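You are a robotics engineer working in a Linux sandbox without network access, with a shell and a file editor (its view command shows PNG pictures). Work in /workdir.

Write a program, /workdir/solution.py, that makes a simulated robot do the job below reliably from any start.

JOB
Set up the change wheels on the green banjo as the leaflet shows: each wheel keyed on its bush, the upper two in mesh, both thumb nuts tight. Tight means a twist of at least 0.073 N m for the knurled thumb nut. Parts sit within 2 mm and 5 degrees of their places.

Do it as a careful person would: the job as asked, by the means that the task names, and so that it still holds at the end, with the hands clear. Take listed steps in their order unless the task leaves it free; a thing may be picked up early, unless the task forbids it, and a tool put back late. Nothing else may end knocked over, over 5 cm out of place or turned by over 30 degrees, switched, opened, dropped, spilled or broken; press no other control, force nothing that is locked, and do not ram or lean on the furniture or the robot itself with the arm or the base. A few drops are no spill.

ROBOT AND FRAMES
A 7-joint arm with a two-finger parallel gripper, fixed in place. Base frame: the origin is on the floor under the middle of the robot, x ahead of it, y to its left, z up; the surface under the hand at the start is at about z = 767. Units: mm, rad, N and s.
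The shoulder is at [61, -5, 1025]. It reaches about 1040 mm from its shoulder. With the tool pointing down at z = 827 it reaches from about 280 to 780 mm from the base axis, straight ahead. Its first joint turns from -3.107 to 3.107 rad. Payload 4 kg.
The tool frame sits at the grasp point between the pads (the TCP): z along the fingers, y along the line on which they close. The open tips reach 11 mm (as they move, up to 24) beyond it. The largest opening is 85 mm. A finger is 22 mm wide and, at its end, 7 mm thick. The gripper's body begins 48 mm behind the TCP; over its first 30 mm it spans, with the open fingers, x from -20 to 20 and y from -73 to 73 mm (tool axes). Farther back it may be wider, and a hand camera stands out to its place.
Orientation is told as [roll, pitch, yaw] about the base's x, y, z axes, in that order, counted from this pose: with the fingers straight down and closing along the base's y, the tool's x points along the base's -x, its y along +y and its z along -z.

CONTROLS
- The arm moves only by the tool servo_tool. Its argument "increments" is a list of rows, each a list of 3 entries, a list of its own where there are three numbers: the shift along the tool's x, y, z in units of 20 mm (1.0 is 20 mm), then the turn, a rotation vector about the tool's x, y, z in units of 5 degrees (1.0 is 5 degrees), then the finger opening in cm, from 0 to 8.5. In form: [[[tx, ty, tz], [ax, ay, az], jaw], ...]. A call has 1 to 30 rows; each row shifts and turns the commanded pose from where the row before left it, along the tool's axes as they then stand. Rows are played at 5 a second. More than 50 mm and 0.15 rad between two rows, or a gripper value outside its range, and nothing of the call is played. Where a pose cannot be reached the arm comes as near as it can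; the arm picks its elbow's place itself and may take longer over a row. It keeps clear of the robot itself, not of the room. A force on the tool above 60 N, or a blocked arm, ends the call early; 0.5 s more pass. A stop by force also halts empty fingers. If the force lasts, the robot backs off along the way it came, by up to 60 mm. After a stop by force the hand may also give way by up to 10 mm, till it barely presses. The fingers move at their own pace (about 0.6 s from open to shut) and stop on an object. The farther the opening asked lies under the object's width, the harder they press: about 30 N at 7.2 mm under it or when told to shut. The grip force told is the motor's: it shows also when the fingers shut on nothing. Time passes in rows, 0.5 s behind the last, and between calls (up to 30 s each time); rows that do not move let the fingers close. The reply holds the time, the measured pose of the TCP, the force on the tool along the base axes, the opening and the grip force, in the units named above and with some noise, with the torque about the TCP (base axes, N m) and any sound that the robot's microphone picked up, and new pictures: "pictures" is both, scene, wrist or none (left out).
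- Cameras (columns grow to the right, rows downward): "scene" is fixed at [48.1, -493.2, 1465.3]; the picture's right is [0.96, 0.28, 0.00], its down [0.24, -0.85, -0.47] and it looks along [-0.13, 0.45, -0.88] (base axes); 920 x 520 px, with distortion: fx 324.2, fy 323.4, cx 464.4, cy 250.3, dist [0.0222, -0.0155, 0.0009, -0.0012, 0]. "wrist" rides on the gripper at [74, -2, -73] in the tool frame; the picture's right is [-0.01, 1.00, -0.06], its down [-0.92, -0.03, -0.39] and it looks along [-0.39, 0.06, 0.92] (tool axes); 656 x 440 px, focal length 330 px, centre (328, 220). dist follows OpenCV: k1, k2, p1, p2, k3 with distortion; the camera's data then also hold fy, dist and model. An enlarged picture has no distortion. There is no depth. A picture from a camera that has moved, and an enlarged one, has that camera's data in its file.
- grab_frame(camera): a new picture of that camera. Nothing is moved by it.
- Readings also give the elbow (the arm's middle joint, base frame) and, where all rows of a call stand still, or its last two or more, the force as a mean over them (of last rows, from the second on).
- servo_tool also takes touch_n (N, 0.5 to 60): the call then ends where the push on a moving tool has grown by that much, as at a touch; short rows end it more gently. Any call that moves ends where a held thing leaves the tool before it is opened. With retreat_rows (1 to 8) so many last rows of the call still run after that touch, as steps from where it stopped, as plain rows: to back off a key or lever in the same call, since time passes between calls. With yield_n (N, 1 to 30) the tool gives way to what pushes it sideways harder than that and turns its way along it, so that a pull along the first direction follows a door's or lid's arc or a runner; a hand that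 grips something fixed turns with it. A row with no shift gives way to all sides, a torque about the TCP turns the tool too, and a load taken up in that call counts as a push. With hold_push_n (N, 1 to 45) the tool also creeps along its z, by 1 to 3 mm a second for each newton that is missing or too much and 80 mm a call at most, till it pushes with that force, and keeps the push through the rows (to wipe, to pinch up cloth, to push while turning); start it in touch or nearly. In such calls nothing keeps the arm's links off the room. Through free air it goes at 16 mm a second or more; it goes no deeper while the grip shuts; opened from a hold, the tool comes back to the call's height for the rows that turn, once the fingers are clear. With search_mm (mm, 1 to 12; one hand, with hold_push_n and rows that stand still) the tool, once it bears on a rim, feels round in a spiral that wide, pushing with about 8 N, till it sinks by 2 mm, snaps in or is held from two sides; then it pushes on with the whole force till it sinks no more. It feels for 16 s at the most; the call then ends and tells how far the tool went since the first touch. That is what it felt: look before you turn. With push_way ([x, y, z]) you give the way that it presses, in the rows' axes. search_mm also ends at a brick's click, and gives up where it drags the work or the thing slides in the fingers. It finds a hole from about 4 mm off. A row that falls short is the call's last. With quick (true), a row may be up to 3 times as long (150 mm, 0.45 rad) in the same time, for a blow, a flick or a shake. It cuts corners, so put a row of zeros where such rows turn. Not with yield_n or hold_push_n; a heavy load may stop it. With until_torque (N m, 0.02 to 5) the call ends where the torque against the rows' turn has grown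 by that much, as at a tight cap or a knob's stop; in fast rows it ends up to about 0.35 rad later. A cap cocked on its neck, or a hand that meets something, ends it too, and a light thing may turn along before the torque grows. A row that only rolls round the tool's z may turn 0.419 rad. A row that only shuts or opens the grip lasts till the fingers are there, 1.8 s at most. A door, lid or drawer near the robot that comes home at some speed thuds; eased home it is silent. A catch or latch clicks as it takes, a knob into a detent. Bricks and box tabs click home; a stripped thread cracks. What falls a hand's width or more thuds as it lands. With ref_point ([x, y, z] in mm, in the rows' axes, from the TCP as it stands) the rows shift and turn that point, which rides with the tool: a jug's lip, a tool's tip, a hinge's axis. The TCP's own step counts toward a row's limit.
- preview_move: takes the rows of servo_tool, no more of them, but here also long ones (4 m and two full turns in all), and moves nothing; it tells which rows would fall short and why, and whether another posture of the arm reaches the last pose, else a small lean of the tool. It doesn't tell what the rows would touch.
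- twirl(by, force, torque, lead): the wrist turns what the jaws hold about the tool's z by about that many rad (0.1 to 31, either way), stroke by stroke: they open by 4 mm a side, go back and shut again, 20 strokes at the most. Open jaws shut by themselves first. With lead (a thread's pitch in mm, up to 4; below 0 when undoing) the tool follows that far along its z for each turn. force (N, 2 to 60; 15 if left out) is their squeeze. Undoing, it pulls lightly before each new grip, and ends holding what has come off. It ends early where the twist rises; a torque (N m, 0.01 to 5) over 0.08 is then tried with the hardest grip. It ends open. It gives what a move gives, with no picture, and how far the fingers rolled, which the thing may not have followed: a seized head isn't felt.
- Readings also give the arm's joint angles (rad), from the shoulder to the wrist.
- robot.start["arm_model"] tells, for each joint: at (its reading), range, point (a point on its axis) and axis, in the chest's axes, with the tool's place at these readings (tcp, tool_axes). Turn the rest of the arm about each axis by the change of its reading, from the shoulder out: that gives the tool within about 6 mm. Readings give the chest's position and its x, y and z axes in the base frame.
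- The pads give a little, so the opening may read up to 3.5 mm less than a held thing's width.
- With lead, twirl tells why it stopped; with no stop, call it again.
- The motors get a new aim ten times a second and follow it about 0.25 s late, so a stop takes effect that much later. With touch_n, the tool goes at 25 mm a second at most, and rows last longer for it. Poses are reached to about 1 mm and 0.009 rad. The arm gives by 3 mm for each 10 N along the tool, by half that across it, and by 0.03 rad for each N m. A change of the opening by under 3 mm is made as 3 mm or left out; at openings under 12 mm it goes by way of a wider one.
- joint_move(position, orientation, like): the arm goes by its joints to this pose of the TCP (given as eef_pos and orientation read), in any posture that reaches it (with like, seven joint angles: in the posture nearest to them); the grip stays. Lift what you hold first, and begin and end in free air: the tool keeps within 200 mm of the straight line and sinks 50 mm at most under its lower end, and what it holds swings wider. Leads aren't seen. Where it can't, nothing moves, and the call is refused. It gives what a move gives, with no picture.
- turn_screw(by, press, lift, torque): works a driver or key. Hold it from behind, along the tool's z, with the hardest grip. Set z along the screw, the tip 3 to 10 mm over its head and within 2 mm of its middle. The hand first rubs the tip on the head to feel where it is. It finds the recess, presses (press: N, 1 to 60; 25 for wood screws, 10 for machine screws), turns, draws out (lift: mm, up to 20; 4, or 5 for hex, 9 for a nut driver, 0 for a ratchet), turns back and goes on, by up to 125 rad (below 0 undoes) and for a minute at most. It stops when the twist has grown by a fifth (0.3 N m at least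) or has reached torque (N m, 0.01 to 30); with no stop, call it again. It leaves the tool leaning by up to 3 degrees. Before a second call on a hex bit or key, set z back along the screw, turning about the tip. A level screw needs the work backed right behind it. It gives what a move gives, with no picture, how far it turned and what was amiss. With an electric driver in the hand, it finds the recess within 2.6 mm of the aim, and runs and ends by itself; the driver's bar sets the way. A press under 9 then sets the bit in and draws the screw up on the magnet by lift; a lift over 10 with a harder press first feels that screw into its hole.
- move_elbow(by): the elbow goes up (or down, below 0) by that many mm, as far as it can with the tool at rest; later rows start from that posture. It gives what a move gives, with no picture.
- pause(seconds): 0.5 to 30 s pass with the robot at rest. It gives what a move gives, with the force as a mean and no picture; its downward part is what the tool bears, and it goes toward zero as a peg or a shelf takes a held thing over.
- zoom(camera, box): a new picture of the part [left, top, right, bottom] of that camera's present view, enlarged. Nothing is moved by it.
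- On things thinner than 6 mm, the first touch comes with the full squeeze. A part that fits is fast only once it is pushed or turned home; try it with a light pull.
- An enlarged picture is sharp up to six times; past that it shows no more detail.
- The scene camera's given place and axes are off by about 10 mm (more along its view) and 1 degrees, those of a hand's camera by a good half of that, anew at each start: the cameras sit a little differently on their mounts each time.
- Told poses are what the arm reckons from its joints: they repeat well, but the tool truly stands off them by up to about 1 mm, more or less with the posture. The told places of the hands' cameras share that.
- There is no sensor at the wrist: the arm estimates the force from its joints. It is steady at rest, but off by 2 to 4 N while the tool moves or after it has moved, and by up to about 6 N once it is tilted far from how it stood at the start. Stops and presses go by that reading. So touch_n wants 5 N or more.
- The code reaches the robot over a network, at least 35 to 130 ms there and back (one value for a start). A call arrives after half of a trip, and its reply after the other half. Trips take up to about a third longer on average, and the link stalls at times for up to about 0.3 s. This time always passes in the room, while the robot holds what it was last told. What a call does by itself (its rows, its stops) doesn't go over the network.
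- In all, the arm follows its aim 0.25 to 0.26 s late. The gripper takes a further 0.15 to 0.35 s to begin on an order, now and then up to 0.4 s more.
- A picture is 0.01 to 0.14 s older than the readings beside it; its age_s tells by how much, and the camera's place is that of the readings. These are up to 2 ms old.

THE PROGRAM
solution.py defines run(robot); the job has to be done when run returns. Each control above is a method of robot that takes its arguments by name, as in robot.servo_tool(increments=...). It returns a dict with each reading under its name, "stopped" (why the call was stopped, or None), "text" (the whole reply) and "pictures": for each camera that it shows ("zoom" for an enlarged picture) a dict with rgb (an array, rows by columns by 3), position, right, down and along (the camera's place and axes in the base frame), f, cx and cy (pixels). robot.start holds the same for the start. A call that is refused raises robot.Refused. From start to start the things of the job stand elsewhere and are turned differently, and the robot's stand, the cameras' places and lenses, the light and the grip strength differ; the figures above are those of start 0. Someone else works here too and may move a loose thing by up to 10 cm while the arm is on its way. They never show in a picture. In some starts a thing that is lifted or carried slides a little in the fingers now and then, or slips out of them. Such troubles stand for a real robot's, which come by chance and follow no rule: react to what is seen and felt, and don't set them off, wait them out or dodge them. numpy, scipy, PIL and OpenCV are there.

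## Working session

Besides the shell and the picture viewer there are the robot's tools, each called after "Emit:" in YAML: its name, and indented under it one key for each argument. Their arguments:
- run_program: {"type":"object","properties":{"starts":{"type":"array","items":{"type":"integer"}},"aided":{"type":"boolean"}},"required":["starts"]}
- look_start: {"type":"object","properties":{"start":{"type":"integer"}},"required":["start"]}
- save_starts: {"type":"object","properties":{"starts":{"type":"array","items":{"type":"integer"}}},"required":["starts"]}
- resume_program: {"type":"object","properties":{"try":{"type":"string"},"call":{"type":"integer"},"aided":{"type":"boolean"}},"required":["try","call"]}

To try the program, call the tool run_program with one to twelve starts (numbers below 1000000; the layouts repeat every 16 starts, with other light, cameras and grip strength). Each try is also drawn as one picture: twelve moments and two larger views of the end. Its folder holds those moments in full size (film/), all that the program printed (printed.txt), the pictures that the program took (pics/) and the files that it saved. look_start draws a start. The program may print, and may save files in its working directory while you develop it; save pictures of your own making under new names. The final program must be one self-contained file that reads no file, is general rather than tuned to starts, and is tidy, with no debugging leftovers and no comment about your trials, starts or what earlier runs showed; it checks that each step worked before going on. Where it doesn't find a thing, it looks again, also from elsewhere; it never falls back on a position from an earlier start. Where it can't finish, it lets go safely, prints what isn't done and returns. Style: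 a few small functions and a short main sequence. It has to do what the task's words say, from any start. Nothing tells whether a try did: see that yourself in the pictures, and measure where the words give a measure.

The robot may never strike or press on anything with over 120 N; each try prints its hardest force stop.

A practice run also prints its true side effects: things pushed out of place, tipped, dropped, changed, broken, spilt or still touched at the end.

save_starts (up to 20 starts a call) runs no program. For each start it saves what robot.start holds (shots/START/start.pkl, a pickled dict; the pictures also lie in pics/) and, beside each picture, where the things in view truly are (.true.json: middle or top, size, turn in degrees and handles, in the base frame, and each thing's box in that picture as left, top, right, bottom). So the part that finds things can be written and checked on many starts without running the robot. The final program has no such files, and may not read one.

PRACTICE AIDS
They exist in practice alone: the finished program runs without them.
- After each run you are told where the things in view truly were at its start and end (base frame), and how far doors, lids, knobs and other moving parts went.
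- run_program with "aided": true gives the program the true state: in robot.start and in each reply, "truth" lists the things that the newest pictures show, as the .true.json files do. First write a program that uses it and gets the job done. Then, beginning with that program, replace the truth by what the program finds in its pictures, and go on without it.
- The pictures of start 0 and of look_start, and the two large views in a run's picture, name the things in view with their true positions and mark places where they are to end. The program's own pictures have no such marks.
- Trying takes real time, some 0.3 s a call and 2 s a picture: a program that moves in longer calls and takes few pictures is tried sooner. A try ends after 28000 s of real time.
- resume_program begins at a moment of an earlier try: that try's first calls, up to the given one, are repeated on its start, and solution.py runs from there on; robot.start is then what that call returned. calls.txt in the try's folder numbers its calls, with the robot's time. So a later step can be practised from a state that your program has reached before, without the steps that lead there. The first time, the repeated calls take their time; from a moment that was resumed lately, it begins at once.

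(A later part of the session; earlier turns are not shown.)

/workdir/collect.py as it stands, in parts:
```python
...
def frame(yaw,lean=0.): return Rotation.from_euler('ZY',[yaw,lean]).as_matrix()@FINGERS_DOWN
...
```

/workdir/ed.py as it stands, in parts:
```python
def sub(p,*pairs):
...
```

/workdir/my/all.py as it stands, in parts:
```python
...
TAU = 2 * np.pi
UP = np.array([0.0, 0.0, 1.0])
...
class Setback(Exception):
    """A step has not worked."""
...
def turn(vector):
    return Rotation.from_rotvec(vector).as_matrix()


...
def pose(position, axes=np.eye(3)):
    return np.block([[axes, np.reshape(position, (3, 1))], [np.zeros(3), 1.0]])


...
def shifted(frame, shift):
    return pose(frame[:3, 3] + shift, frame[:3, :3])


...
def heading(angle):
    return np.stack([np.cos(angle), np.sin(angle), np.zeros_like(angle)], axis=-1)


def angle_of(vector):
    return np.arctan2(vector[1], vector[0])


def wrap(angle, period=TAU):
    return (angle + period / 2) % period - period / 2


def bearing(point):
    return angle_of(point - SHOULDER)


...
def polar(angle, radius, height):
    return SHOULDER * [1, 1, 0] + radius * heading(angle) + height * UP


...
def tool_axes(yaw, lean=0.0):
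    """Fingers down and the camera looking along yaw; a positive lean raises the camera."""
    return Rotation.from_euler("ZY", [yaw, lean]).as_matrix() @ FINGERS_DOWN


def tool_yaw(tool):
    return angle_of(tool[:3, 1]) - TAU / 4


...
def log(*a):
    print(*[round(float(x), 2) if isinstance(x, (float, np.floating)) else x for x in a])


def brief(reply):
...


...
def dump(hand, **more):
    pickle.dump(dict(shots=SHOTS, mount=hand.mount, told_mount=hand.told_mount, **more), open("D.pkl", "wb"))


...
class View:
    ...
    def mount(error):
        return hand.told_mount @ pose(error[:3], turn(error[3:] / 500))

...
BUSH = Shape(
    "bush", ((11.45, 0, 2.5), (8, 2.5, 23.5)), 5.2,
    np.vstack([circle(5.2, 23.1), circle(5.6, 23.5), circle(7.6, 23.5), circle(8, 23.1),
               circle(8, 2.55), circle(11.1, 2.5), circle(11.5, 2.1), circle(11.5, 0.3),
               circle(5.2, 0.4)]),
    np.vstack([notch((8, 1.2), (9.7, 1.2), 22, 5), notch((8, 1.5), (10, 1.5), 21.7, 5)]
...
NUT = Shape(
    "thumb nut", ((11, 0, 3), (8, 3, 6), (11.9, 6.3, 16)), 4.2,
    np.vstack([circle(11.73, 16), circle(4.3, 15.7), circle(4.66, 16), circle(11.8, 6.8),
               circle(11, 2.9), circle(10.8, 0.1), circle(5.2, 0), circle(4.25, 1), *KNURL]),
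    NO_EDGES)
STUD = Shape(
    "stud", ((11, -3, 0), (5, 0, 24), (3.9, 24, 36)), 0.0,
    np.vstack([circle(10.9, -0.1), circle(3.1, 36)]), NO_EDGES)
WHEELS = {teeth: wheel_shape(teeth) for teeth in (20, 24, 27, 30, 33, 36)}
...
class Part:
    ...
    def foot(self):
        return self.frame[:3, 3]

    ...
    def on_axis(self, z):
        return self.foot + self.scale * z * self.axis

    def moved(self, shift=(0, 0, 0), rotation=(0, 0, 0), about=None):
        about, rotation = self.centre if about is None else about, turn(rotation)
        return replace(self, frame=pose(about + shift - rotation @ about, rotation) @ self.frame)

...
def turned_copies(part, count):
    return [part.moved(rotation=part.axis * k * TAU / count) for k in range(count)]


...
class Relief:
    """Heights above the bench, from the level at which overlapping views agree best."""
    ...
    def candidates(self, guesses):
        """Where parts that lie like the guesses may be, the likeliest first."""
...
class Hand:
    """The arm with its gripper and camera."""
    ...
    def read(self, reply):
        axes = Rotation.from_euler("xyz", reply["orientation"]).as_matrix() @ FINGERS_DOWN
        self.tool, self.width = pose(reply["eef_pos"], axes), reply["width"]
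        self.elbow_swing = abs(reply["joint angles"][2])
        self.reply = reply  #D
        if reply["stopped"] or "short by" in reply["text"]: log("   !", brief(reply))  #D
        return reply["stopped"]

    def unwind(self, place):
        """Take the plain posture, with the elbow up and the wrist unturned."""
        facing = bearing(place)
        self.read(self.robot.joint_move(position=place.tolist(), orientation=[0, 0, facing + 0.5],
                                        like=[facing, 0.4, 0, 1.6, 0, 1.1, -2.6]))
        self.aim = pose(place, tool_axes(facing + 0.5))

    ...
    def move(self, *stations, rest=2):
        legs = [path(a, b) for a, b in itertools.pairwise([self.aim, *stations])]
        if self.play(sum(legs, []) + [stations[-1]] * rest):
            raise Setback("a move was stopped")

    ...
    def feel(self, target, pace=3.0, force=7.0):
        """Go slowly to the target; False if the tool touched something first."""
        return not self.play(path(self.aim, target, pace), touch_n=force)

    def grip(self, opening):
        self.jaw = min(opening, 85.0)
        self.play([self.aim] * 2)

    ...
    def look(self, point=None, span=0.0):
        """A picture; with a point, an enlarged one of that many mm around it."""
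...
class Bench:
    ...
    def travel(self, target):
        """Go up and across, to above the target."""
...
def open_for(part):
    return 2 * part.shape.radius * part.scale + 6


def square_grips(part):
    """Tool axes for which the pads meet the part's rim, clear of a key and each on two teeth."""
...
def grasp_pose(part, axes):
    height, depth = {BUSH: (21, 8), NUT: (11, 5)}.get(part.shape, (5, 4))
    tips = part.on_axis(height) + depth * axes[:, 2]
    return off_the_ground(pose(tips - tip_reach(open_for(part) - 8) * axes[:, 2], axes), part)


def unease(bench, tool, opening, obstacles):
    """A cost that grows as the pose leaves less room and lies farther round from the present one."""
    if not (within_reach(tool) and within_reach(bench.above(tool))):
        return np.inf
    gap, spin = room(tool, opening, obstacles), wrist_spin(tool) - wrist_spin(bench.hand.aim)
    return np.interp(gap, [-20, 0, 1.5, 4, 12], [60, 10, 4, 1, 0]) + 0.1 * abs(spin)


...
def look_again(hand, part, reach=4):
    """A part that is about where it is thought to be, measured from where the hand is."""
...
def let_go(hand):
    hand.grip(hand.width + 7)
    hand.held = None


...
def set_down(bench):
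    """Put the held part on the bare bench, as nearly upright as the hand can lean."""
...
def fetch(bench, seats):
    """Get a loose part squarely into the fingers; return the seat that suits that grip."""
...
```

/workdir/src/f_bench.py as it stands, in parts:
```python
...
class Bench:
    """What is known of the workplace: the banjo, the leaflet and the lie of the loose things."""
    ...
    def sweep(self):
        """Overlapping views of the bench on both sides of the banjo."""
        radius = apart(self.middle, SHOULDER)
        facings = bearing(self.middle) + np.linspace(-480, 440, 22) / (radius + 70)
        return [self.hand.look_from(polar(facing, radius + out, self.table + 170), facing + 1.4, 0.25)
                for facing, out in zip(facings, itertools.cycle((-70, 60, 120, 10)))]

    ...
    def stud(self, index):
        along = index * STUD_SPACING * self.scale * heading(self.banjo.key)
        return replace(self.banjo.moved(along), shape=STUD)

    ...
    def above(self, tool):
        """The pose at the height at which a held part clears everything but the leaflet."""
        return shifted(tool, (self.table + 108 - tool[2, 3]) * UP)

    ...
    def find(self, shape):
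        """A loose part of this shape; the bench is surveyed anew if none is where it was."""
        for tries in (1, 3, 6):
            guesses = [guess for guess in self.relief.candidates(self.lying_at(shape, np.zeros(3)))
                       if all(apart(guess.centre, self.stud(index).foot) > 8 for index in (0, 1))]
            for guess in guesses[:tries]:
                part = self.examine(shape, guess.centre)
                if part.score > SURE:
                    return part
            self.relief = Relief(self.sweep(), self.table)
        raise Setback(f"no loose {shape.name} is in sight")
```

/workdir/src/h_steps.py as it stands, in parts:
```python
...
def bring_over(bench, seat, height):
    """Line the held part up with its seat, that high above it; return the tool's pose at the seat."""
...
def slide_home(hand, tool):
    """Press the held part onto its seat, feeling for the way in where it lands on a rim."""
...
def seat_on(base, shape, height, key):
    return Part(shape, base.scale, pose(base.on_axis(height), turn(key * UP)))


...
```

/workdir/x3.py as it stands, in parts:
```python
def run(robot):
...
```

```bash
cd /workdir && cat src/g_handle.py src/h_steps.py x3.py devhead.py build.py dev.py last.py ed.py
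```

```text
# ---------------------------------------------------------------- picking up

LEANS = (0.0, 0.13, -0.13, 0.27, -0.27, -0.63, 0.98)


def open_for(part):
    return 2 * part.shape.radius * part.scale + 6


def square_grips(part):
    """Tool axes for which the pads meet the part's rim, clear of a key and each on two teeth."""
    if abs(part.axis[2]) < 0.5:
        return [tool_axes(angle_of(part.axis) + half) for half in (0, TAU / 2)]
    if part.shape is BUSH:
        angles = np.add.outer([0, TAU / 2], [-0.5, -0.25, 0, 0.25, 0.5]).ravel()
    else:
        count = part.shape.teeth or 24
        angles = TAU / 4 + (np.arange(count) + 0.5) * TAU / count
    upper_face = part.frame[:3, :3] * [1, np.sign(part.axis[2]), np.sign(part.axis[2])]
    return [upper_face @ tool_axes(angle) for angle in angles]


def off_the_ground(tool, part):
    """The pose, raised as far as the fingertips need to clear what the part lies on."""
    tips = apply(tool, grid([-11, 11], [0], [tip_reach(open_for(part) - 8)]))
    return shifted(tool, max(part.lowest + 2.2 - tips[:, 2].min(), 0) * UP)


def grasp_pose(part, axes):
    height, depth = {BUSH: (21, 8), NUT: (11, 5)}.get(part.shape, (5, 4))
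    tips = part.on_axis(height) + depth * axes[:, 2]
    return off_the_ground(pose(tips - tip_reach(open_for(part) - 8) * axes[:, 2], axes), part)


def unease(bench, tool, opening, obstacles):
    """A cost that grows as the pose leaves less room and lies farther round from the present one."""
    if not (within_reach(tool) and within_reach(bench.above(tool))):
        return np.inf
    gap, spin = room(tool, opening, obstacles), wrist_spin(tool) - wrist_spin(bench.hand.aim)
    return np.interp(gap, [-20, 0, 1.5, 4, 12], [60, 10, 4, 1, 0]) + 0.1 * abs(spin)


def best_seat(bench, held, seats, obstacles):
    """The cost of the handiest seat for a part that is held like this, and that seat."""
    return min(((unease(bench, seat.frame @ np.linalg.inv(held.frame), open_for(held), obstacles), seat)
                for seat in seats), key=lambda option: option[0])


def righting_lean(held):
    """The lean that sets the held part down most nearly upright, and the quarter turns then left."""
    upright = np.arctan2(held.axis[0], -held.axis[2])
    for quarters in (0, 1, -1, 2):
        lean = wrap(upright + quarters * TAU / 4)
        if min(LEANS) - 0.2 < lean < max(LEANS) + 0.2:
            return np.clip(lean, min(LEANS), max(LEANS)), abs(quarters)


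def is_square(held):
    return held.axis[2] < -np.cos(0.09)


def best_grasp(bench, part, seats):
    """The grasp that leaves room, and needs the fewest new grips on the way to a seat."""
    def cost(tool):
        held = part.carried(np.linalg.inv(tool))
        onward = 4 + 3 * righting_lean(held)[1]
        if is_square(held):
            onward = min(onward, best_seat(bench, held, seats, by_seat)[0])
        return unease(bench, tool, open_for(part), by_part) + onward + np.arccos(-tool[2, 2].clip(-1))

    by_part, by_seat = bench.obstacles(part), bench.obstacles(seats[0])
    grasp = min((grasp_pose(part, axes @ turn([0, lean, 0]))
                 for axes in square_grips(part) for lean in LEANS), key=cost)
    log("grasp", part.shape.name, "spin", wrist_spin(grasp), "lean", np.arcsin(grasp[2, 0]), "room", room(grasp, open_for(part), by_part), "cost", cost(grasp))  #D
    if cost(grasp) > 40:
        raise Setback(f"the fingers cannot get at the {part.shape.name}")
    return grasp


def look_again(hand, part, reach=4):
    """A part that is about where it is thought to be, measured from where the hand is."""
    view = hand.look(part.centre, 2 * part.shape.radius + part.shape.height / 2 + 2 * reach)
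    seen = locate([part], [view], reach)
    log("  again", seen.centre - part.centre, "key", np.degrees(wrap(seen.key - part.key)), "score", seen.score)  #D
    if seen.score < 0.8 * SURE:
        raise Setback(f"the {part.shape.name} is not where it was")
    return seen


def look_at_held(hand):
    """Measure how the held part sits in the fingers."""
    part = hand.held.carried(hand.tool)
    view = hand.look(part.centre, 2 * part.shape.radius + part.shape.height / 2 + 4)
    part = hand.held.carried(view.tool)
    swung = [part.moved(rotation=angle * view.tool[:3, 1]) for angle in np.linspace(-0.3, 0.3, 9)]
    slides = grid(np.arange(-6, 6.1, 0.6), [-1, 0, 1], np.arange(-4, 8, 1.0)) @ view.tool[:3, :3].T
    seen = polish(swung, [view], slides, True)
    if seen.shape.teeth:
        seen = refine(find_key(seen, [view]), [view], tilts=True, reaches=(0.4, 0.25))
    new = seen.carried(np.linalg.inv(view.tool)); log("  held", new.centre, new.centre - hand.held.centre, "tilt", np.degrees(new.axis[:2]), "key", np.degrees(wrap(seen.key - part.key)), "score", seen.score, "w", hand.width)  #D
    if hand.width < 10 or seen.score < 0.6 * SURE:
        raise Setback(f"the {part.shape.name} is not in the fingers")
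    hand.held = seen.carried(np.linalg.inv(view.tool))


def close_on(hand, part):
    hand.grip(0)
    if not 0.6 < hand.width / (2 * part.shape.radius * part.scale) < 1.1:
        raise Setback(f"the fingers have missed the {part.shape.name}")
    hand.held = part.carried(np.linalg.inv(hand.tool))


def let_go(hand):
    hand.grip(hand.width + 7)
    hand.held = None


def pick_up(bench, part, seats):
    hand = bench.hand
    grasp = best_grasp(bench, part, seats)
    for _ in range(3):
        hand.jaw = open_for(part)
        bench.travel(grasp)
        part = look_again(hand, part)
        grasp = best_grasp(bench, part, seats)
        if np.linalg.norm(grasp[:3, :3] - hand.aim[:3, :3]) < 0.5:
            break
    hand.move(bench.above(grasp), rest=0)
    if not hand.feel(grasp, 5.0) and hand.tool[2, 3] > grasp[2, 3] + 2:
        raise Setback(f"the fingers met something beside the {part.shape.name}")
    close_on(hand, part)
    bench.relief.forget(part)
    hand.move(bench.above(grasp))
    look_at_held(hand)


def free_spot(bench):
    """A place on the bare bench near the banjo, with room to turn a part over."""
    spots = np.r_[bench.middle[:2], bench.table] + square(160, 10)
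    free = KDTree(bench.relief.tops()[:, :2]).query(spots[:, :2], 12)[0][:, -1]
    merit = np.minimum(free, 70) - 0.12 * abs(apart(spots, SHOULDER) - 470)
    return spots[np.argmax(merit - 100 * (apart(spots, bench.middle) > 190))]


def set_down(bench):
    """Put the held part on the bare bench, as nearly upright as the hand can lean."""
    hand, spot = bench.hand, free_spot(bench)
    options = []
    for spin in (1.2, 1.6, 2.0, -2.0, -1.6, -1.2):
        tool = pose(spot, tool_axes(bearing(spot) + spin, righting_lean(hand.held)[0]))
        part = hand.held.carried(tool)
        shift = spot - [*part.centre[:2], part.lowest]
        options.append(off_the_ground(shifted(tool, shift), part.moved(shift)))
    obstacles = bench.obstacles(part.moved(shift))
    tool = min(options, key=lambda tool: unease(bench, tool, open_for(part), obstacles))
    log("set down", spot, wrist_spin(tool), righting_lean(hand.held), room(tool, open_for(part), obstacles))  #D
    bench.travel(tool)
    hand.feel(tool, 5.0)
    part = hand.held.carried(hand.tool)
    let_go(hand)
    hand.move(hand.aim, rest=6)
    hand.move(bench.above(tool))
    return part


def fetch(bench, seats):
    """Get a loose part squarely into the fingers; return the seat that suits that grip."""
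    hand, shape = bench.hand, seats[0].shape
    part = bench.find(shape)
    for _ in range(6):
        pick_up(bench, part, seats)
        cost, seat = best_seat(bench, hand.held, seats, bench.obstacles(seats[0]))
        if is_square(hand.held) and cost < 5:
            return seat
        part = bench.examine(shape, set_down(bench).centre)
        if part.score < 0.8 * SURE:
            break
    raise Setback(f"the {shape.name} could not be gripped squarely")


# ---------------------------------------------------------------- fitting

def look_down_at(bench, part, axes):
    """Measure a part on the banjo from nearly straight above, past whatever the hand holds."""
    hand = bench.hand
    bench.travel(pose(part.centre + (hand.mount[0, 3] - 35) * heading(tool_yaw(axes)), axes))
    return look_again(hand, part, 2)


def bring_over(bench, seat, height):
    """Line the held part up with its seat, that high above it; return the tool's pose at the seat."""
    hand = bench.hand
    tool = seat.frame @ np.linalg.inv(hand.held.frame)
    hand.move(shifted(tool, (hand.aim[2, 3] - tool[2, 3]) * UP), rest=0)
    if not hand.feel(shifted(tool, height * UP), 5.0):
        raise Setback(f"the {seat.shape.name} met something above its seat")
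    look_at_held(hand)
    tool = seat.frame @ np.linalg.inv(hand.held.frame)
    hand.move(shifted(tool, height * UP))
    log('  over', hand.tool[:3, 3] - hand.aim[:3, 3], np.degrees(turn_vector(hand.aim[:3, :3].T @ hand.tool[:3, :3])))  #D
    return tool


def slide_home(hand, tool):
    """Press the held part onto its seat, feeling for the way in where it lands on a rim."""
    hand.feel(shifted(tool, -2 * UP), 2.0)
    log("slide", hand.tool[:3, 3] - tool[:3, 3], hand.reply["ft_force"])  #D
    if hand.tool[2, 3] > tool[2, 3] + 3:
        hand.play([hand.aim] * 3, hold_push_n=8, search_mm=2)
        log("search", hand.tool[:3, 3] - tool[:3, 3])  #D
    if hand.tool[2, 3] > tool[2, 3] + 3:
        raise Setback(f"the {hand.held.shape.name} would not slide on")


def seat_on(base, shape, height, key):
    return Part(shape, base.scale, pose(base.on_axis(height), turn(key * UP)))


def confirm(bench, index, seat):
    """See that the part sits in its seat."""
    seen = look_down_at(bench, seat, tool_axes(tool_yaw(bench.hand.aim)))
    if np.linalg.norm(seen.foot - seat.foot) > 2:
        raise Setback(f"the {seat.shape.name} is not down on its seat")
    bench.fitted[index].append(seen)


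def fit_bush(bench, index):
    hand = bench.hand
    seat = fetch(bench, turned_copies(seat_on(bench.stud(index), BUSH, 0, 0), 12))
    stud = look_down_at(bench, bench.stud(index), seat.frame[:3, :3] @ hand.held.frame[:3, :3].T)
    seat = seat_on(stud, BUSH, 0, seat.key)
    slide_home(hand, bring_over(bench, seat, STUD.height * bench.scale + 3))
    let_go(hand)
    confirm(bench, index, seat)


def fit_wheel(bench, index, teeth):
    hand, bush = bench.hand, bench.fitted[index][0]
    height = 2.5 + 10 * (len(bench.fitted[index]) - 1)
    seat = fetch(bench, [seat_on(bush, WHEELS[teeth], height, bush.key)])
    bush = look_down_at(bench, bush, seat.frame[:3, :3] @ hand.held.frame[:3, :3].T)
    seat = seat_on(bush, seat.shape, height, bush.key)
    slide_home(hand, bring_over(bench, seat, (BUSH.height - height) * bench.scale + 3))
    let_go(hand)
    confirm(bench, index, seat)


def run(robot):
    hand = Hand(robot)
    start = hand.tool[:3, 3]
    try:
        hand.unwind(polar(bearing(start), 420, start[2]))
        bench = Bench(hand, start)
        fit_bush(bench, 0); fit_bush(bench, 1)
        fit_wheel(bench, 0, 30); fit_wheel(bench, 1, 20); fit_wheel(bench, 0, 24)
    finally:
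        dump(hand, **(dict(table=bench.table, scale=bench.scale, banjo=bench.banjo.frame, leaflet=bench.leaflet) if 'bench' in dir() else {}))


import pickle, time as _time
np.set_printoptions(precision=2, suppress=True, linewidth=200)
SHOTS = []


def log(*a):
    print(*[round(float(x), 2) if isinstance(x, (float, np.floating)) else x for x in a])


def brief(reply):
    keep = [l for l in reply["text"].split("\n") if not l.startswith(("chest", "elbow", "orientation", "t:", "truth", "picture", "eef_pos", "width", "finger", "joint"))]
    return " | ".join(keep).split("; the commanded")[0][:500]


def record(picture, hand):
    SHOTS.append(dict({k: v for k, v in picture.items() if k != "rgb"}, tool=hand.tool, width=hand.width))


def dump(hand, **more):
    pickle.dump(dict(shots=SHOTS, mount=hand.mount, told_mount=hand.told_mount, **more), open("D.pkl", "wb"))


import glob,sys,re
F=sorted(glob.glob('src/*.py')); S=[open(f).read() for f in F]
if 'final' in sys.argv:
    out=''.join(l for l in ''.join(S).splitlines(True) if not l.rstrip().endswith('#D'))
else:
    out=S[0]+open('devhead.py').read()+''.join(S[1:])+''.join(open(f).read() for f in sys.argv[1:])
compile(out,'solution.py','exec'); open('solution.py','w').write(out.rstrip()+'\n'); print(len(out.splitlines()),'lines')
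import glob,types,numpy as np
from data import *
_F=sorted(glob.glob('src/*.py')); _src=''.join(open(f).read() for f in _F[:1]+['devhead.py']+_F[1:])
open('my/all.py','w').write(_src)
exec(compile(_src,'my/all.py','exec'))
np.set_printoptions(precision=2,suppress=True,linewidth=200)
def views_of(s,tags):
    D,T=load(s,['start']+tags); d=D[0]
    h=types.SimpleNamespace(width=85,mount_doubt=6)
    h.told_mount=np.linalg.inv(pose(d['pos'],d['axes']))@told_camera(d); h.mount=h.told_mount.copy()
    if os.path.exists(f'my/mount{s}.npy') and 'spin' not in tags: h.mount=np.load(f'my/mount{s}.npy'); h.mount_doubt=1.5
    V={}
    for d in D[1:]:
        h.tool=told_camera(d)@np.linalg.inv(h.told_mount); v=View(d,h); v.d=d; V.setdefault(d['tag'],[]).append(v)
    return h,V,T
def sheet(ims,cols,name='my/a.png'):
    ims=list(ims)
    while len(ims)%cols: ims.append(ims[0]*0)
    cv2.imwrite(name,np.vstack([np.hstack(ims[i:i+cols]) for i in range(0,len(ims),cols)])[...,::-1])
def named(T,n): return [t for t in T if n in t['name']]
def draw(part,v,size=None,marks=True,im=None):
    im=v.rgb.copy() if im is None else im
    e=outline(part,v,marks); p,n=project(part,v,e)
    for a in p: cv2.circle(im,(int(a[0]*16),int(a[1]*16)),28,(255,0,255),-1,cv2.LINE_AA,4)
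    return im if size is None else cv2.resize(im,size,interpolation=cv2.INTER_AREA)
NAMES={'keyed bush':BUSH,'knurled thumb nut':NUT,'thirty tooth wheel':WHEELS[30],'thirty-six tooth wheel':WHEELS[36],'twenty tooth wheel':WHEELS[20],'twenty-four tooth wheel':WHEELS[24]}
def replay(run):
    R=glob.glob(f'runs/{run}')[0]; D=pickle.load(open(R+'/D.pkl','rb'))
    F=sorted((f for f in glob.glob(R+'/pics/*.png') if 'scene' not in f),key=lambda f:int(os.path.basename(f).split('_')[0]))
    F=[f for f in F if not os.path.basename(f).startswith('000')]
    h=types.SimpleNamespace(mount=D['mount'],told_mount=D['told_mount']); V=[]
    for d,f in zip(D['shots'],F):
        h.tool,h.width=d['tool'],d['width']; d['rgb']=cv2.imread(f)[...,::-1].copy(); v=View(d,h); v.file=f; V.append(v)
    return h,V,D
import sys
from dev import *
h,V,D=replay(sys.argv[1]); I=eval(sys.argv[2]); k=float(sys.argv[3]) if len(sys.argv)>3 else .5
ims=[]
for i in I:
    im=cv2.resize(V[i].rgb,None,fx=k,fy=k,interpolation=cv2.INTER_AREA); cv2.putText(im,str(i%len(V)),(2,14),0,.5,(255,255,0)); ims.append(im)
sheet(ims,int(2/k))
def sub(p,*pairs):
    s=open(p).read()
    for a,b in pairs:
        if isinstance(a,tuple):
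            i=s.index(a[0]); j=s.index(a[1],i) if a[1] else len(s); s=s[:i]+b+s[j:]
        else:
            assert a in s,(p,a); s=s.replace(a,b)
    open(p,'w').write(s)
```

```bash
cd /workdir && cat runs/018_start1/printed.txt | tail -40 | cut -c1-400 && python last.py 018_start1 "range(-8,0)" 0.5
```

```text
facing 0.37 700.29 [ 1.14 -4.5   0.24]
level 706.89 [ 2.02 -3.67 -0.35]
green [543.18 145.29 706.89] 0.24 0.55 [531.09 141.9  711.89]
pair 0.9588 0.82 [529.92 142.01 710.03] 13.71
pair 0.9612 0.85 [530.4  142.38 709.53] 13.67
pair 0.9631 0.86 [530.52 142.36 709.46] 13.69
pair 0.9685 0.72 [530.38 142.59 708.26] 13.49
banjo 0.9577 0.9622 0.68 [530.41 142.34 709.43] 689.7
leaflet 265 90 [-0.83 -0.11  0.55] [331.59 148.98   5.89]
examine bush [ 546.99 -105.11  712.55] [ 0.61  0.85 -0.34] tilt 0.0 score 0.73
grasp bush spin 5.12 lean 0.0 room 14.87 cost 0.06
  again [ 0.19 -0.17 -0.44] key -0.67 score 0.78
grasp bush spin 4.86 lean 0.0 room 15.2 cost 0.06
  held [ 0.66  1.18 24.33] [ 0.49  1.25 -0.8 ] tilt [ 0.71 -0.2 ] key -0.01 score 0.7 w 14.9
  again [ 0.26 -1.13 -1.42] key -0.0 score 0.93
  held [ 0.86  1.15 24.51] [ 0.21 -0.03  0.19] tilt [0.4  0.15] key -0.0 score 0.72 w 14.9
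  over [ 0.3  -0.22 -0.48] [ 0.03 -0.    0.02]
slide [0.5  0.48 1.98] [-1.9, -0.6, 1.5]
  again [0.2  0.33 2.39] key -0.1 score 0.72
Traceback (most recent call last):
  File "solution.py", line 1154, in run
    fit_bush(bench, 0); fit_bush(bench, 1)
    ~~~~~~~~^^^^^^^^^^
  File "solution.py", line 1134, in fit_bush
    confirm(bench, index, seat)
    ~~~~~~~^^^^^^^^^^^^^^^^^^^^
  File "solution.py", line 1123, in confirm
    raise Setback(f"the {seat.shape.name} is not down on its seat")
<run_path>.Setback: the bush is not down on its seat
```

View /workdir/my/a.png

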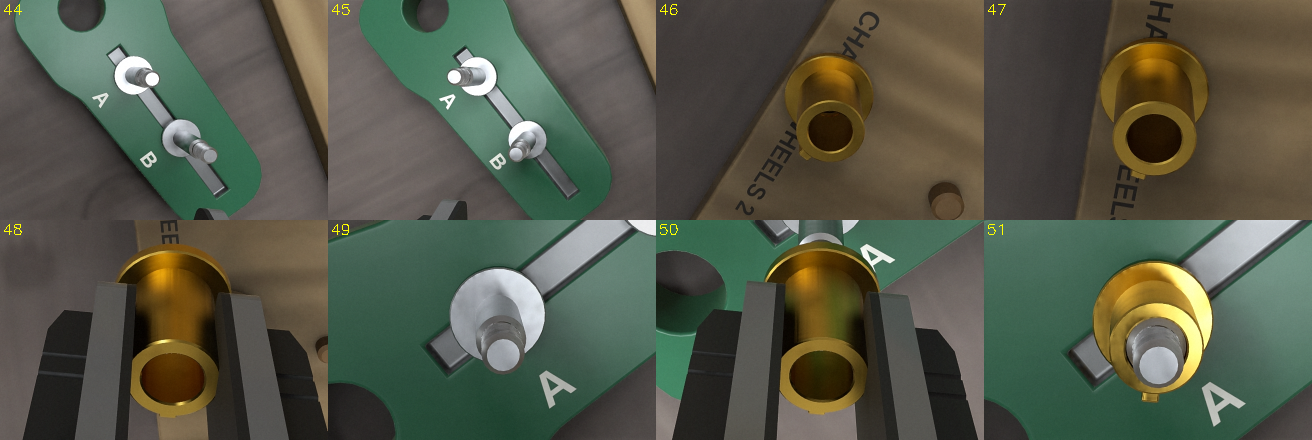

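```bash
cd /workdir && python - <<'E'
from ed import sub
sub('src/h_steps.py',
 (("def look_down_at","def bring_over"),'''def look_down_at(bench, part, axes):
    """Measure a part on the banjo from nearly straight above, past whatever the hand holds."""
    hand = bench.hand
    bench.travel(pose(part.centre + (hand.mount[0, 3] - 35) * heading(tool_yaw(axes)), axes))
    seen = look_again(hand, part, 2)
    if abs(seen.foot[2] - part.foot[2]) > 3.5:
        raise Setback(f"the {part.shape.name} is not down on its seat")
    sight = seen.on_axis(part.shape.height) - (hand.tool @ hand.mount)[:3, 3]
    return seen.moved(sight / sight[2] * (part.foot[2] - seen.foot[2]))


'''),
 (("def confirm","def fit_bush"),'''def confirm(bench, index, seat):
    """See that the part sits in its seat."""
    bench.fitted[index].append(look_down_at(bench, seat, tool_axes(tool_yaw(bench.hand.aim))))


'''))
E
python build.py x3.py
```

```text
1158 lines
```

Emit:
run_program:
  starts: [1]
  aided: true

```text
start 1: the program crashed; ended at 368 s after 204 calls; force stops 0; side effects: none; picture: runs/019_start1/film.png
truly, at the start (base frame, mm): gear banjo middle [543.0, 146.0, 717.0], turned 14.0 degrees; keyed bush middle [550.0, -31.0, 713.0], turned 57.0 degrees; keyed bush middle [547.0, -104.0, 713.0], turned -93.0 degrees; thirty tooth wheel middle [562.0, 405.0, 707.0], turned 167.0 degrees; twenty-four tooth wheel middle [625.0, -115.0, 707.0], turned -122.0 degrees; twenty tooth wheel middle [622.0, 329.0, 707.0], turned 24.0 degrees; thirty-six tooth wheel middle [636.0, 401.0, 707.0], turned 83.0 degrees; knurled thumb nut middle [728.0, -4.0, 710.0], turned -179.0 degrees; knurled thumb nut middle [565.0, -156.0, 710.0], turned 95.0 degrees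; twenty-seven tooth wheel middle [517.0, 281.0, 707.0], turned -77.0 degrees; change wheel board middle [562.0, 326.0, 699.0], turned -91.0 degrees
truly, at the end (base frame, mm): gear banjo middle [543.0, 145.0, 717.0], turned 14.0 degrees; keyed bush middle [573.0, 153.0, 722.0], turned 31.0 degrees; keyed bush middle [530.0, 142.0, 722.0], turned -30.0 degrees; thirty tooth wheel middle [476.0, 198.0, 697.0], turned 84.0 degrees; twenty tooth wheel middle [622.0, 329.0, 707.0], turned 24.0 degrees; thirty-six tooth wheel middle [636.0, 401.0, 707.0], turned 83.0 degrees; knurled thumb nut middle [728.0, -4.0, 710.0], turned -179.0 degrees; knurled thumb nut middle [565.0, -156.0, 710.0], turned 95.0 degrees; twenty-seven tooth wheel middle [517.0, 281.0, 707.0], turned -77.0 degrees; change wheel board middle [562.0, 326.0, 699.0], turned -91.0 degrees; bush and nut board middle [642.0, -102.0, 699.0], turned -84.0 degrees; thirty-three tooth wheel middle [707.0, -95.0, 707.0], turned -78.0 degrees; change wheel train leaflet middle [870.0, 83.0, 815.0], turned -83.0 degrees
2 0.44 0.35] [-0.5, -0.6, 1.7]
  again [-0.18 -0.37  0.07] key -0.03 score 0.75
examine bush [550.68 -31.39 713.04] [-0.05  0.66 -0.13] tilt 0.0 score 0.74
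grasp bush spin 4.45 lean 0.0 room 16.1 cost 0.13
  again [ 0.14 -0.78 -0.37] key -0.13 score 0.77
grasp bush spin 4.45 lean 0.0 room 15.46 cost 0.08
  held [ 0.55  1.19 24.15] [ 0.84  0.93 -0.11] tilt [ 0.78 -0.06] key -0.0 score 0.71 w 15.2
  again [-0.05 -1.17 -1.45] key 0.0 score 0.98
  held [ 0.52  1.16 24.19] [-0.03 -0.02  0.04] tilt [0.66 0.01] key 0.0 score 0.73 w 15.2
  over [-0.25  0.02 -0.22] [ 0.01  0.25 -0.11]
slide [ 0.65 -0.28  0.3 ] [0.9, -1.6, 1.6]
  again [-0.   -0.07  0.97] key 0.62 score 0.7
examine 30 tooth wheel [621.93 329.86 706.55] [0.35 0.14 0.41] tilt 0.0 score 0.37
examine 30 tooth wheel [622.68 328.2  706.55] [-1.38  0.84  0.5 ] tilt 0.0 score 0.38
examine 30 tooth wheel [ 623.93 -115.55  706.55] [ 3.2   3.29 -6.45] tilt 10.8 score 0.28
examine 30 tooth wheel [563.93 404.45 706.55] [-2.    0.33  0.26] tilt 0.43 score 0.91
grasp 30 tooth wheel spin 5.79 lean -0.01 room 15.95 cost 0.7
  again [ 0.37  0.9  -0.21] key 0.13 score 0.91
grasp 30 tooth wheel spin 5.79 lean -0.01 room 15.27 cost 0.31
  held [ 0.94  1.15 19.6 ] [ 0.22  1.05 -0.2 ] tilt [-0.13  0.42] key -0.04 score 0.87 w 45.9
   ! ft_force: [-0.3, -0.4, 0.7] | ft_torque: [0.16, 0.28, 0.06] | stopped in row 21: the held thing left the tool
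Traceback (most recent call last):
  File "solution.py", line 1156, in run
    fit_wheel(bench, 0, 30); fit_wheel(bench, 1, 20); fit_wheel(bench, 0, 24)
    ~~~~~~~~~^^^^^^^^^^^^^^
  File "solution.py", line 1142, in fit_wheel
    bush = look_down_at(bench, bush, seat.frame[:3, :3] @ hand.held.frame[:3, :3].T)
  File "solution.py", line 1086, in look_down_at
    bench.travel(pose(part.centre + (hand.mount[0, 3] - 35) * heading(tool_yaw(axes)), axes))
    ~~~~~~~~~~~~^^^^^^^^^^^^^^^^^^^^^^^^^^^^^^^^^^^^^^^^^^^^^^^^^^^^^^^^^^^^^^^^^^^^^^^^^^^^^
  File "solution.py", line 876, in travel
    self.hand.arrive(*stations)
    ~~~~~~~~~~~~~~~~^^^^^^^^^^^
  File "solution.py", line 689, in arrive
    self.move(*stations, rest=3)
    ~~~~~~~~~^^^^^^^^^^^^^^^^^^^
  File "solution.py", line 685, in move
    raise Setback("a move was stopped")
<run_path>.Setback: a move was stopped
```

View /workdir/runs/019_start1/film.png

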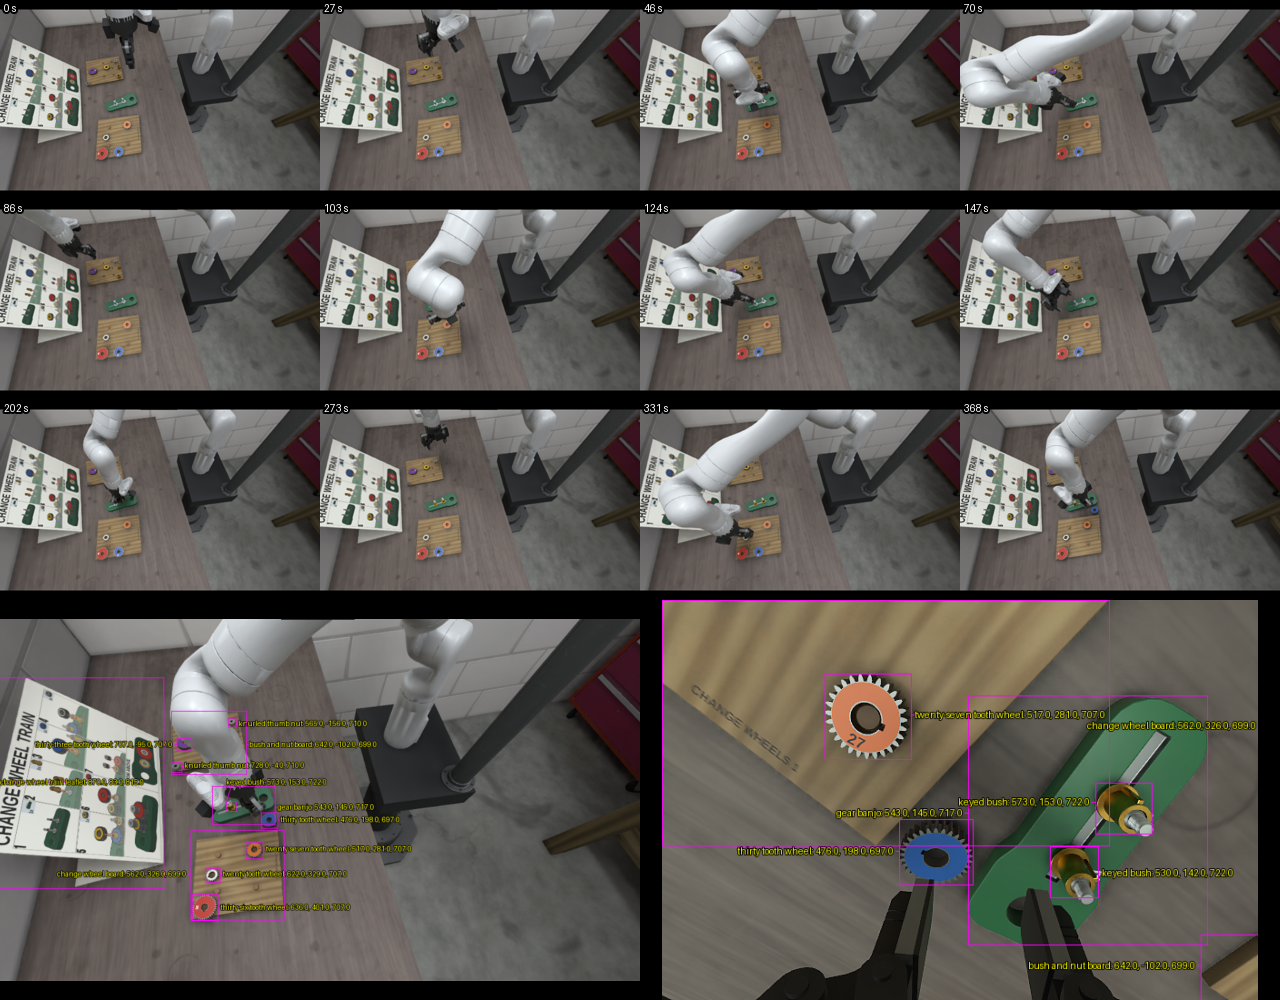

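```bash
cd /workdir && tail -12 runs/019_start1/calls.txt | cut -c1-200; python last.py 019_start1 "range(-8,0)" 0.5
```

```text
193 341.1 s servo_tool
194 341.2 s zoom
195 349.2 s servo_tool
196 351.8 s servo_tool
197 354.4 s move_elbow
198 354.5 s zoom
199 355.6 s servo_tool
200 359.2 s servo_tool
201 361.1 s servo_tool
202 362.5 s servo_tool
203 362.5 s zoom
204 367.9 s servo_tool
```

View /workdir/my/a.png

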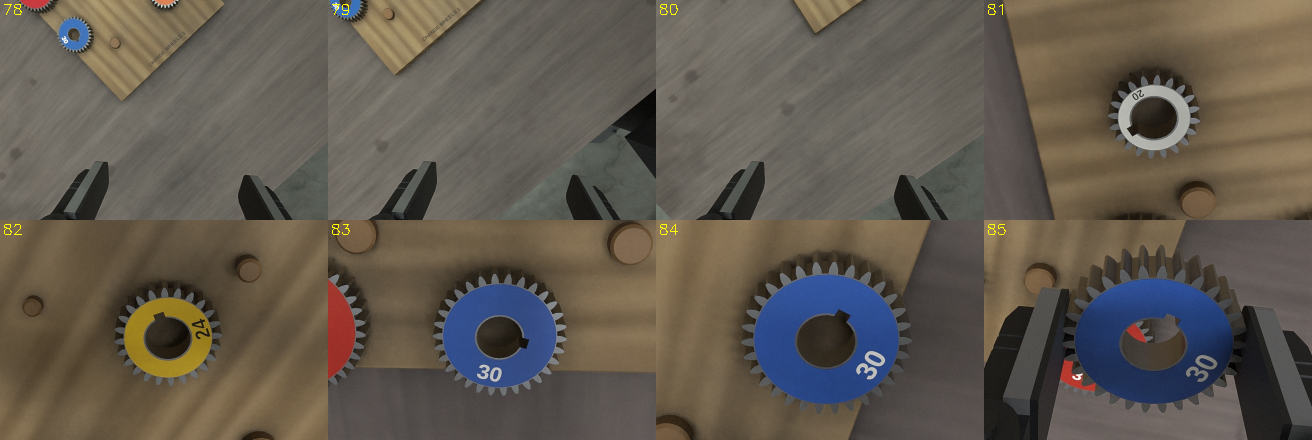

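```bash
cd /workdir
python - <<'E'
from ed import sub
sub('src/h_steps.py',
 (("def fit_wheel",None),'''def meshing_key(mate, bush):
    """The angle nearest to the bush's key at which the 36 tooth wheel meshes with its mate."""
    line = angle_of(bush.foot - mate.foot)
    key = line + TAU / 2 + (TAU / 2 - (mate.key - line) * mate.shape.teeth) / 36
    return bush.key + wrap(key - bush.key, TAU / 36)


def line_up_teeth(bench):
    """Turn the upper wheel on stud A till a wheel keyed on stud B will drop into mesh with it."""
    hand = bench.hand
    for _ in range(4):
        mate, obstacles = bench.fitted[0][-1], bench.obstacles(bench.fitted[0][-1])
        hand.jaw = open_for(mate)
        axes = min(square_grips(mate),
                   key=lambda axes: unease(bench, grasp_pose(mate, axes), hand.jaw, obstacles))
        bush = bench.fitted[1][0] = look_down_at(bench, bench.fitted[1][0], axes)
        mate = bench.fitted[0][-1] = look_down_at(bench, mate, axes)
        miss = meshing_key(mate, bush) - bush.key
        log("mesh miss", np.degrees(miss))  #D
        if abs(miss) < 0.015:
            return
        grasp = grasp_pose(mate, axes)
        hand.move(bench.above(grasp), rest=0)
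        hand.feel(grasp, 5.0)
        hand.grip(0)
        hand.move(grasp_pose(mate, turn(1.5 * miss * UP) @ axes))
        let_go(hand)
    raise Setback("the teeth could not be lined up")


def fit_wheel(bench, index, teeth):
    hand, height = bench.hand, 2.5 + 10 * (len(bench.fitted[index]) - 1)
    if teeth == 36:
        line_up_teeth(bench)
    bush = bench.fitted[index][0]
    seat = fetch(bench, [seat_on(bush, WHEELS[teeth], height, bush.key)])
    axes = seat.frame[:3, :3] @ hand.held.frame[:3, :3].T
    mate = look_down_at(bench, bench.fitted[0][-1], axes) if teeth == 36 else None
    bush = look_down_at(bench, bush, axes)
    seat = seat_on(bush, seat.shape, height, meshing_key(mate, bush) if mate else bush.key)
    slide_home(hand, bring_over(bench, seat, (BUSH.height - height) * bench.scale + 3))
    let_go(hand)
    confirm(bench, index, seat)


def fit_nut(bench, index):
    hand = bench.hand
    seat = fetch(bench, turned_copies(seat_on(bench.stud(index), NUT, STUD.height - 1, 0), 12))
    bush = look_down_at(bench, bench.fitted[index][-1], seat.frame[:3, :3] @ hand.held.frame[:3, :3].T)
    seat = seat_on(bush, NUT, STUD.height - 1 - 12.5, seat.key)
    tool = bring_over(bench, seat, 4)
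    hand.feel(shifted(tool, -4 * UP), 1.5, 6)
    log("nut on", hand.tool[:3, 3] - tool[:3, 3], hand.reply["ft_force"])  #D
    for _ in range(4):
        hand.read(hand.robot.twirl(by=25, force=15, torque=0.1, lead=1.25 * bench.scale))
        log("twirl", hand.tool[:3, 3] - tool[:3, 3], brief(hand.reply))  #D
        hand.aim, hand.jaw = hand.tool, hand.width
        hand.look(seat.centre, 60)
        if hand.reply["stopped"]:
            break
    hand.move(bench.above(hand.aim))


'''))
open('src/i_main.py','w').write('''# ---------------------------------------------------------------- the job

def recover(bench):
    """Back away upward, lay down what is still in the fingers and see how things lie now."""
    hand = bench.hand
    hand.move(bench.above(hand.aim))
    if hand.held and hand.width > 10:
        set_down(bench)
    hand.held, hand.jaw = None, 85
    bench.relief = Relief(bench.sweep(), bench.table)


def persist(step, bench, *details):
    for attempt in range(5):
        try:
            return step(bench, *details)
        except Setback as trouble:
            log("SETBACK", trouble)  #D
            if attempt == 4:
                raise
            recover(bench)


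''')
open('x3.py','w').write('''def run(robot):
    hand = Hand(robot)
    start = hand.tool[:3, 3]
    try:
        hand.unwind(polar(bearing(start), 420, start[2]))
        bench = Bench(hand, start)
        for step, *details in ((fit_bush, 0), (fit_bush, 1), (fit_wheel, 0, 30), (fit_wheel, 1, 20), (fit_wheel, 0, 24), (fit_wheel, 1, 36), (fit_nut, 0), (fit_nut, 1)):
            log("=====", step.__name__, details, hand.reply["t"], _time.process_time())
            persist(step, bench, *details)
    finally:
        dump(hand, **(dict(table=bench.table, scale=bench.scale, banjo=bench.banjo.frame, leaflet=bench.leaflet) if 'bench' in dir() else {}))
''')
sub('src/f_bench.py',("for tries in (1, 3, 6):","for tries in (3, 4, 6):"))
E
python build.py x3.py
```

```text
1234 lines
```

Emit:
run_program:
  starts: [5]
  aided: true

```text
start 5: the program crashed; ended at 326 s after 176 calls; force stops 0; side effects: none; picture: runs/020_start5/film.png
truly, at the start (base frame, mm): gear banjo middle [550.0, -100.0, 801.0], turned -6.0 degrees; keyed bush middle [666.0, -362.0, 797.0], turned -65.0 degrees; keyed bush middle [528.0, -390.0, 797.0], turned -127.0 degrees; thirty tooth wheel middle [653.0, 233.0, 790.0], turned -154.0 degrees; twenty-four tooth wheel middle [653.0, -185.0, 790.0], turned 135.0 degrees; twenty tooth wheel middle [682.0, 43.0, 790.0], turned -130.0 degrees; thirty-six tooth wheel middle [721.0, 178.0, 790.0], turned 159.0 degrees; knurled thumb nut middle [640.0, -415.0, 780.0], turned 64.0 degrees; knurled thumb nut middle [626.0, -382.0, 793.0], turned -82.0 degrees; twenty-seven tooth wheel middle [562.0, 92.0, 790.0], turned -86.0 degrees; change wheel board middle [617.0, 134.0, 781.0], turned -100.0 degrees; bush and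 nut board middle [580.0, -307.0, 782.0], turned -73.0 degrees
truly, at the end (base frame, mm): gear banjo middle [550.0, -100.0, 801.0], turned -6.0 degrees; keyed bush middle [583.0, -103.0, 806.0], turned -119.0 degrees; keyed bush middle [536.0, -98.0, 806.0], turned -60.0 degrees; thirty tooth wheel middle [653.0, 233.0, 790.0], turned -154.0 degrees; twenty-four tooth wheel middle [653.0, -185.0, 790.0], turned 135.0 degrees; twenty tooth wheel middle [682.0, 43.0, 790.0], turned -130.0 degrees; thirty-six tooth wheel middle [721.0, 178.0, 790.0], turned 159.0 degrees; knurled thumb nut middle [640.0, -415.0, 780.0], turned 64.0 degrees; knurled thumb nut middle [626.0, -382.0, 793.0], turned -82.0 degrees; twenty-seven tooth wheel middle [562.0, 92.0, 790.0], turned -86.0 degrees; thirty-three tooth wheel middle [649.0, -286.0, 790.0], turned -67.0 degrees; change wheel board middle [617.0, 134.0, 781.0], turned -100.0 degrees; change wheel train leaflet middle [857.0, -157.0, 906.0], turned -93.0 degrees; bush and nut board middle [580.0, -307.0, 782.0], turned -73.0 degrees
 0.11 -0.87  0.37] key -0.14 score 0.75
grasp bush spin 3.06 lean 0.13 room -0.25 cost 14.78
  held [-1.33 -0.   25.75] [-0.06  0.03  0.31] tilt [7.71 0.16] key -0.0 score 0.74 w 16.5
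set down [ 399.93 -180.66  772.51] 1.99 (np.float64(0.13505692444537143), 0) 45.98
examine bush [ 399.9  -179.91  785.51] [-1.03 -0.02  0.27] tilt 0.0 score 0.73
grasp bush spin 0.98 lean 0.0 room 43.15 cost 0.02
  again [ 0.35  0.13 -0.64] key -0.21 score 0.76
grasp bush spin 0.98 lean 0.0 room 42.81 cost 0.02
  held [-0.58 -0.08 25.87] [0.03 0.18 0.23] tilt [0.65 0.31] key 0.0 score 0.81 w 16.5
  again [ 0.12  0.15 -0.72] key -0.0 score 0.98
  held [-0.6  -0.09 25.91] [-0.02 -0.02  0.04] tilt [0.73 0.33] key -0.0 score 0.83 w 16.5
  over [ 0.    0.46 -0.53] [-0.06  0.31 -0.19]
slide [-0.2  -0.24  0.98] [-0.6, 1.0, 5.7]
  again [-0.47 -0.18  1.65] key 0.76 score 0.7
===== fit_wheel [0, 30] 325.9 79.83
Traceback (most recent call last):
  File "solution.py", line 1232, in run
    persist(step, bench, *details)
    ~~~~~~~^^^^^^^^^^^^^^^^^^^^^^^
  File "solution.py", line 1216, in persist
    return step(bench, *details)
  File "solution.py", line 1173, in fit_wheel
    seat = fetch(bench, [seat_on(bush, WHEELS[teeth], height, bush.key)])
  File "solution.py", line 1069, in fetch
    part = bench.find(shape)
  File "solution.py", line 891, in find
    guesses = [guess for guess in self.relief.candidates(self.lying_at(shape, np.zeros(3)))
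                                  ~~~~~~~~~~~~~~~~~~~~~~^^^^^^^^^^^^^^^^^^^^^^^^^^^^^^^^^^^
  File "solution.py", line 542, in candidates
    found.append(search([guess.moved(tile)], views[tuple(tile)], 0.8, shifts, False))
                 ~~~~~~^^^^^^^^^^^^^^^^^^^^^^^^^^^^^^^^^^^^^^^^^^^^^^^^^^^^^^^^^^^^^
  File "solution.py", line 421, in search
    return best_of(map(best_shift, guesses))
  File "solution.py", line 413, in best_of
    return max(parts, key=lambda part: part.score)
  File "solution.py", line 419, in best_shift
    scores = agreement(part, views, shifts, slack, marks)
  File "solution.py", line 405, in agreement
    found = cv2.remap(field, pixels, None, cv2.INTER_LINEAR)
cv2.error: OpenCV(4.12.0) /io/opencv/modules/imgproc/src/imgwarp.cpp:1703: error: (-215:Assertion failed) !_map1.empty() in function 'remap'
```

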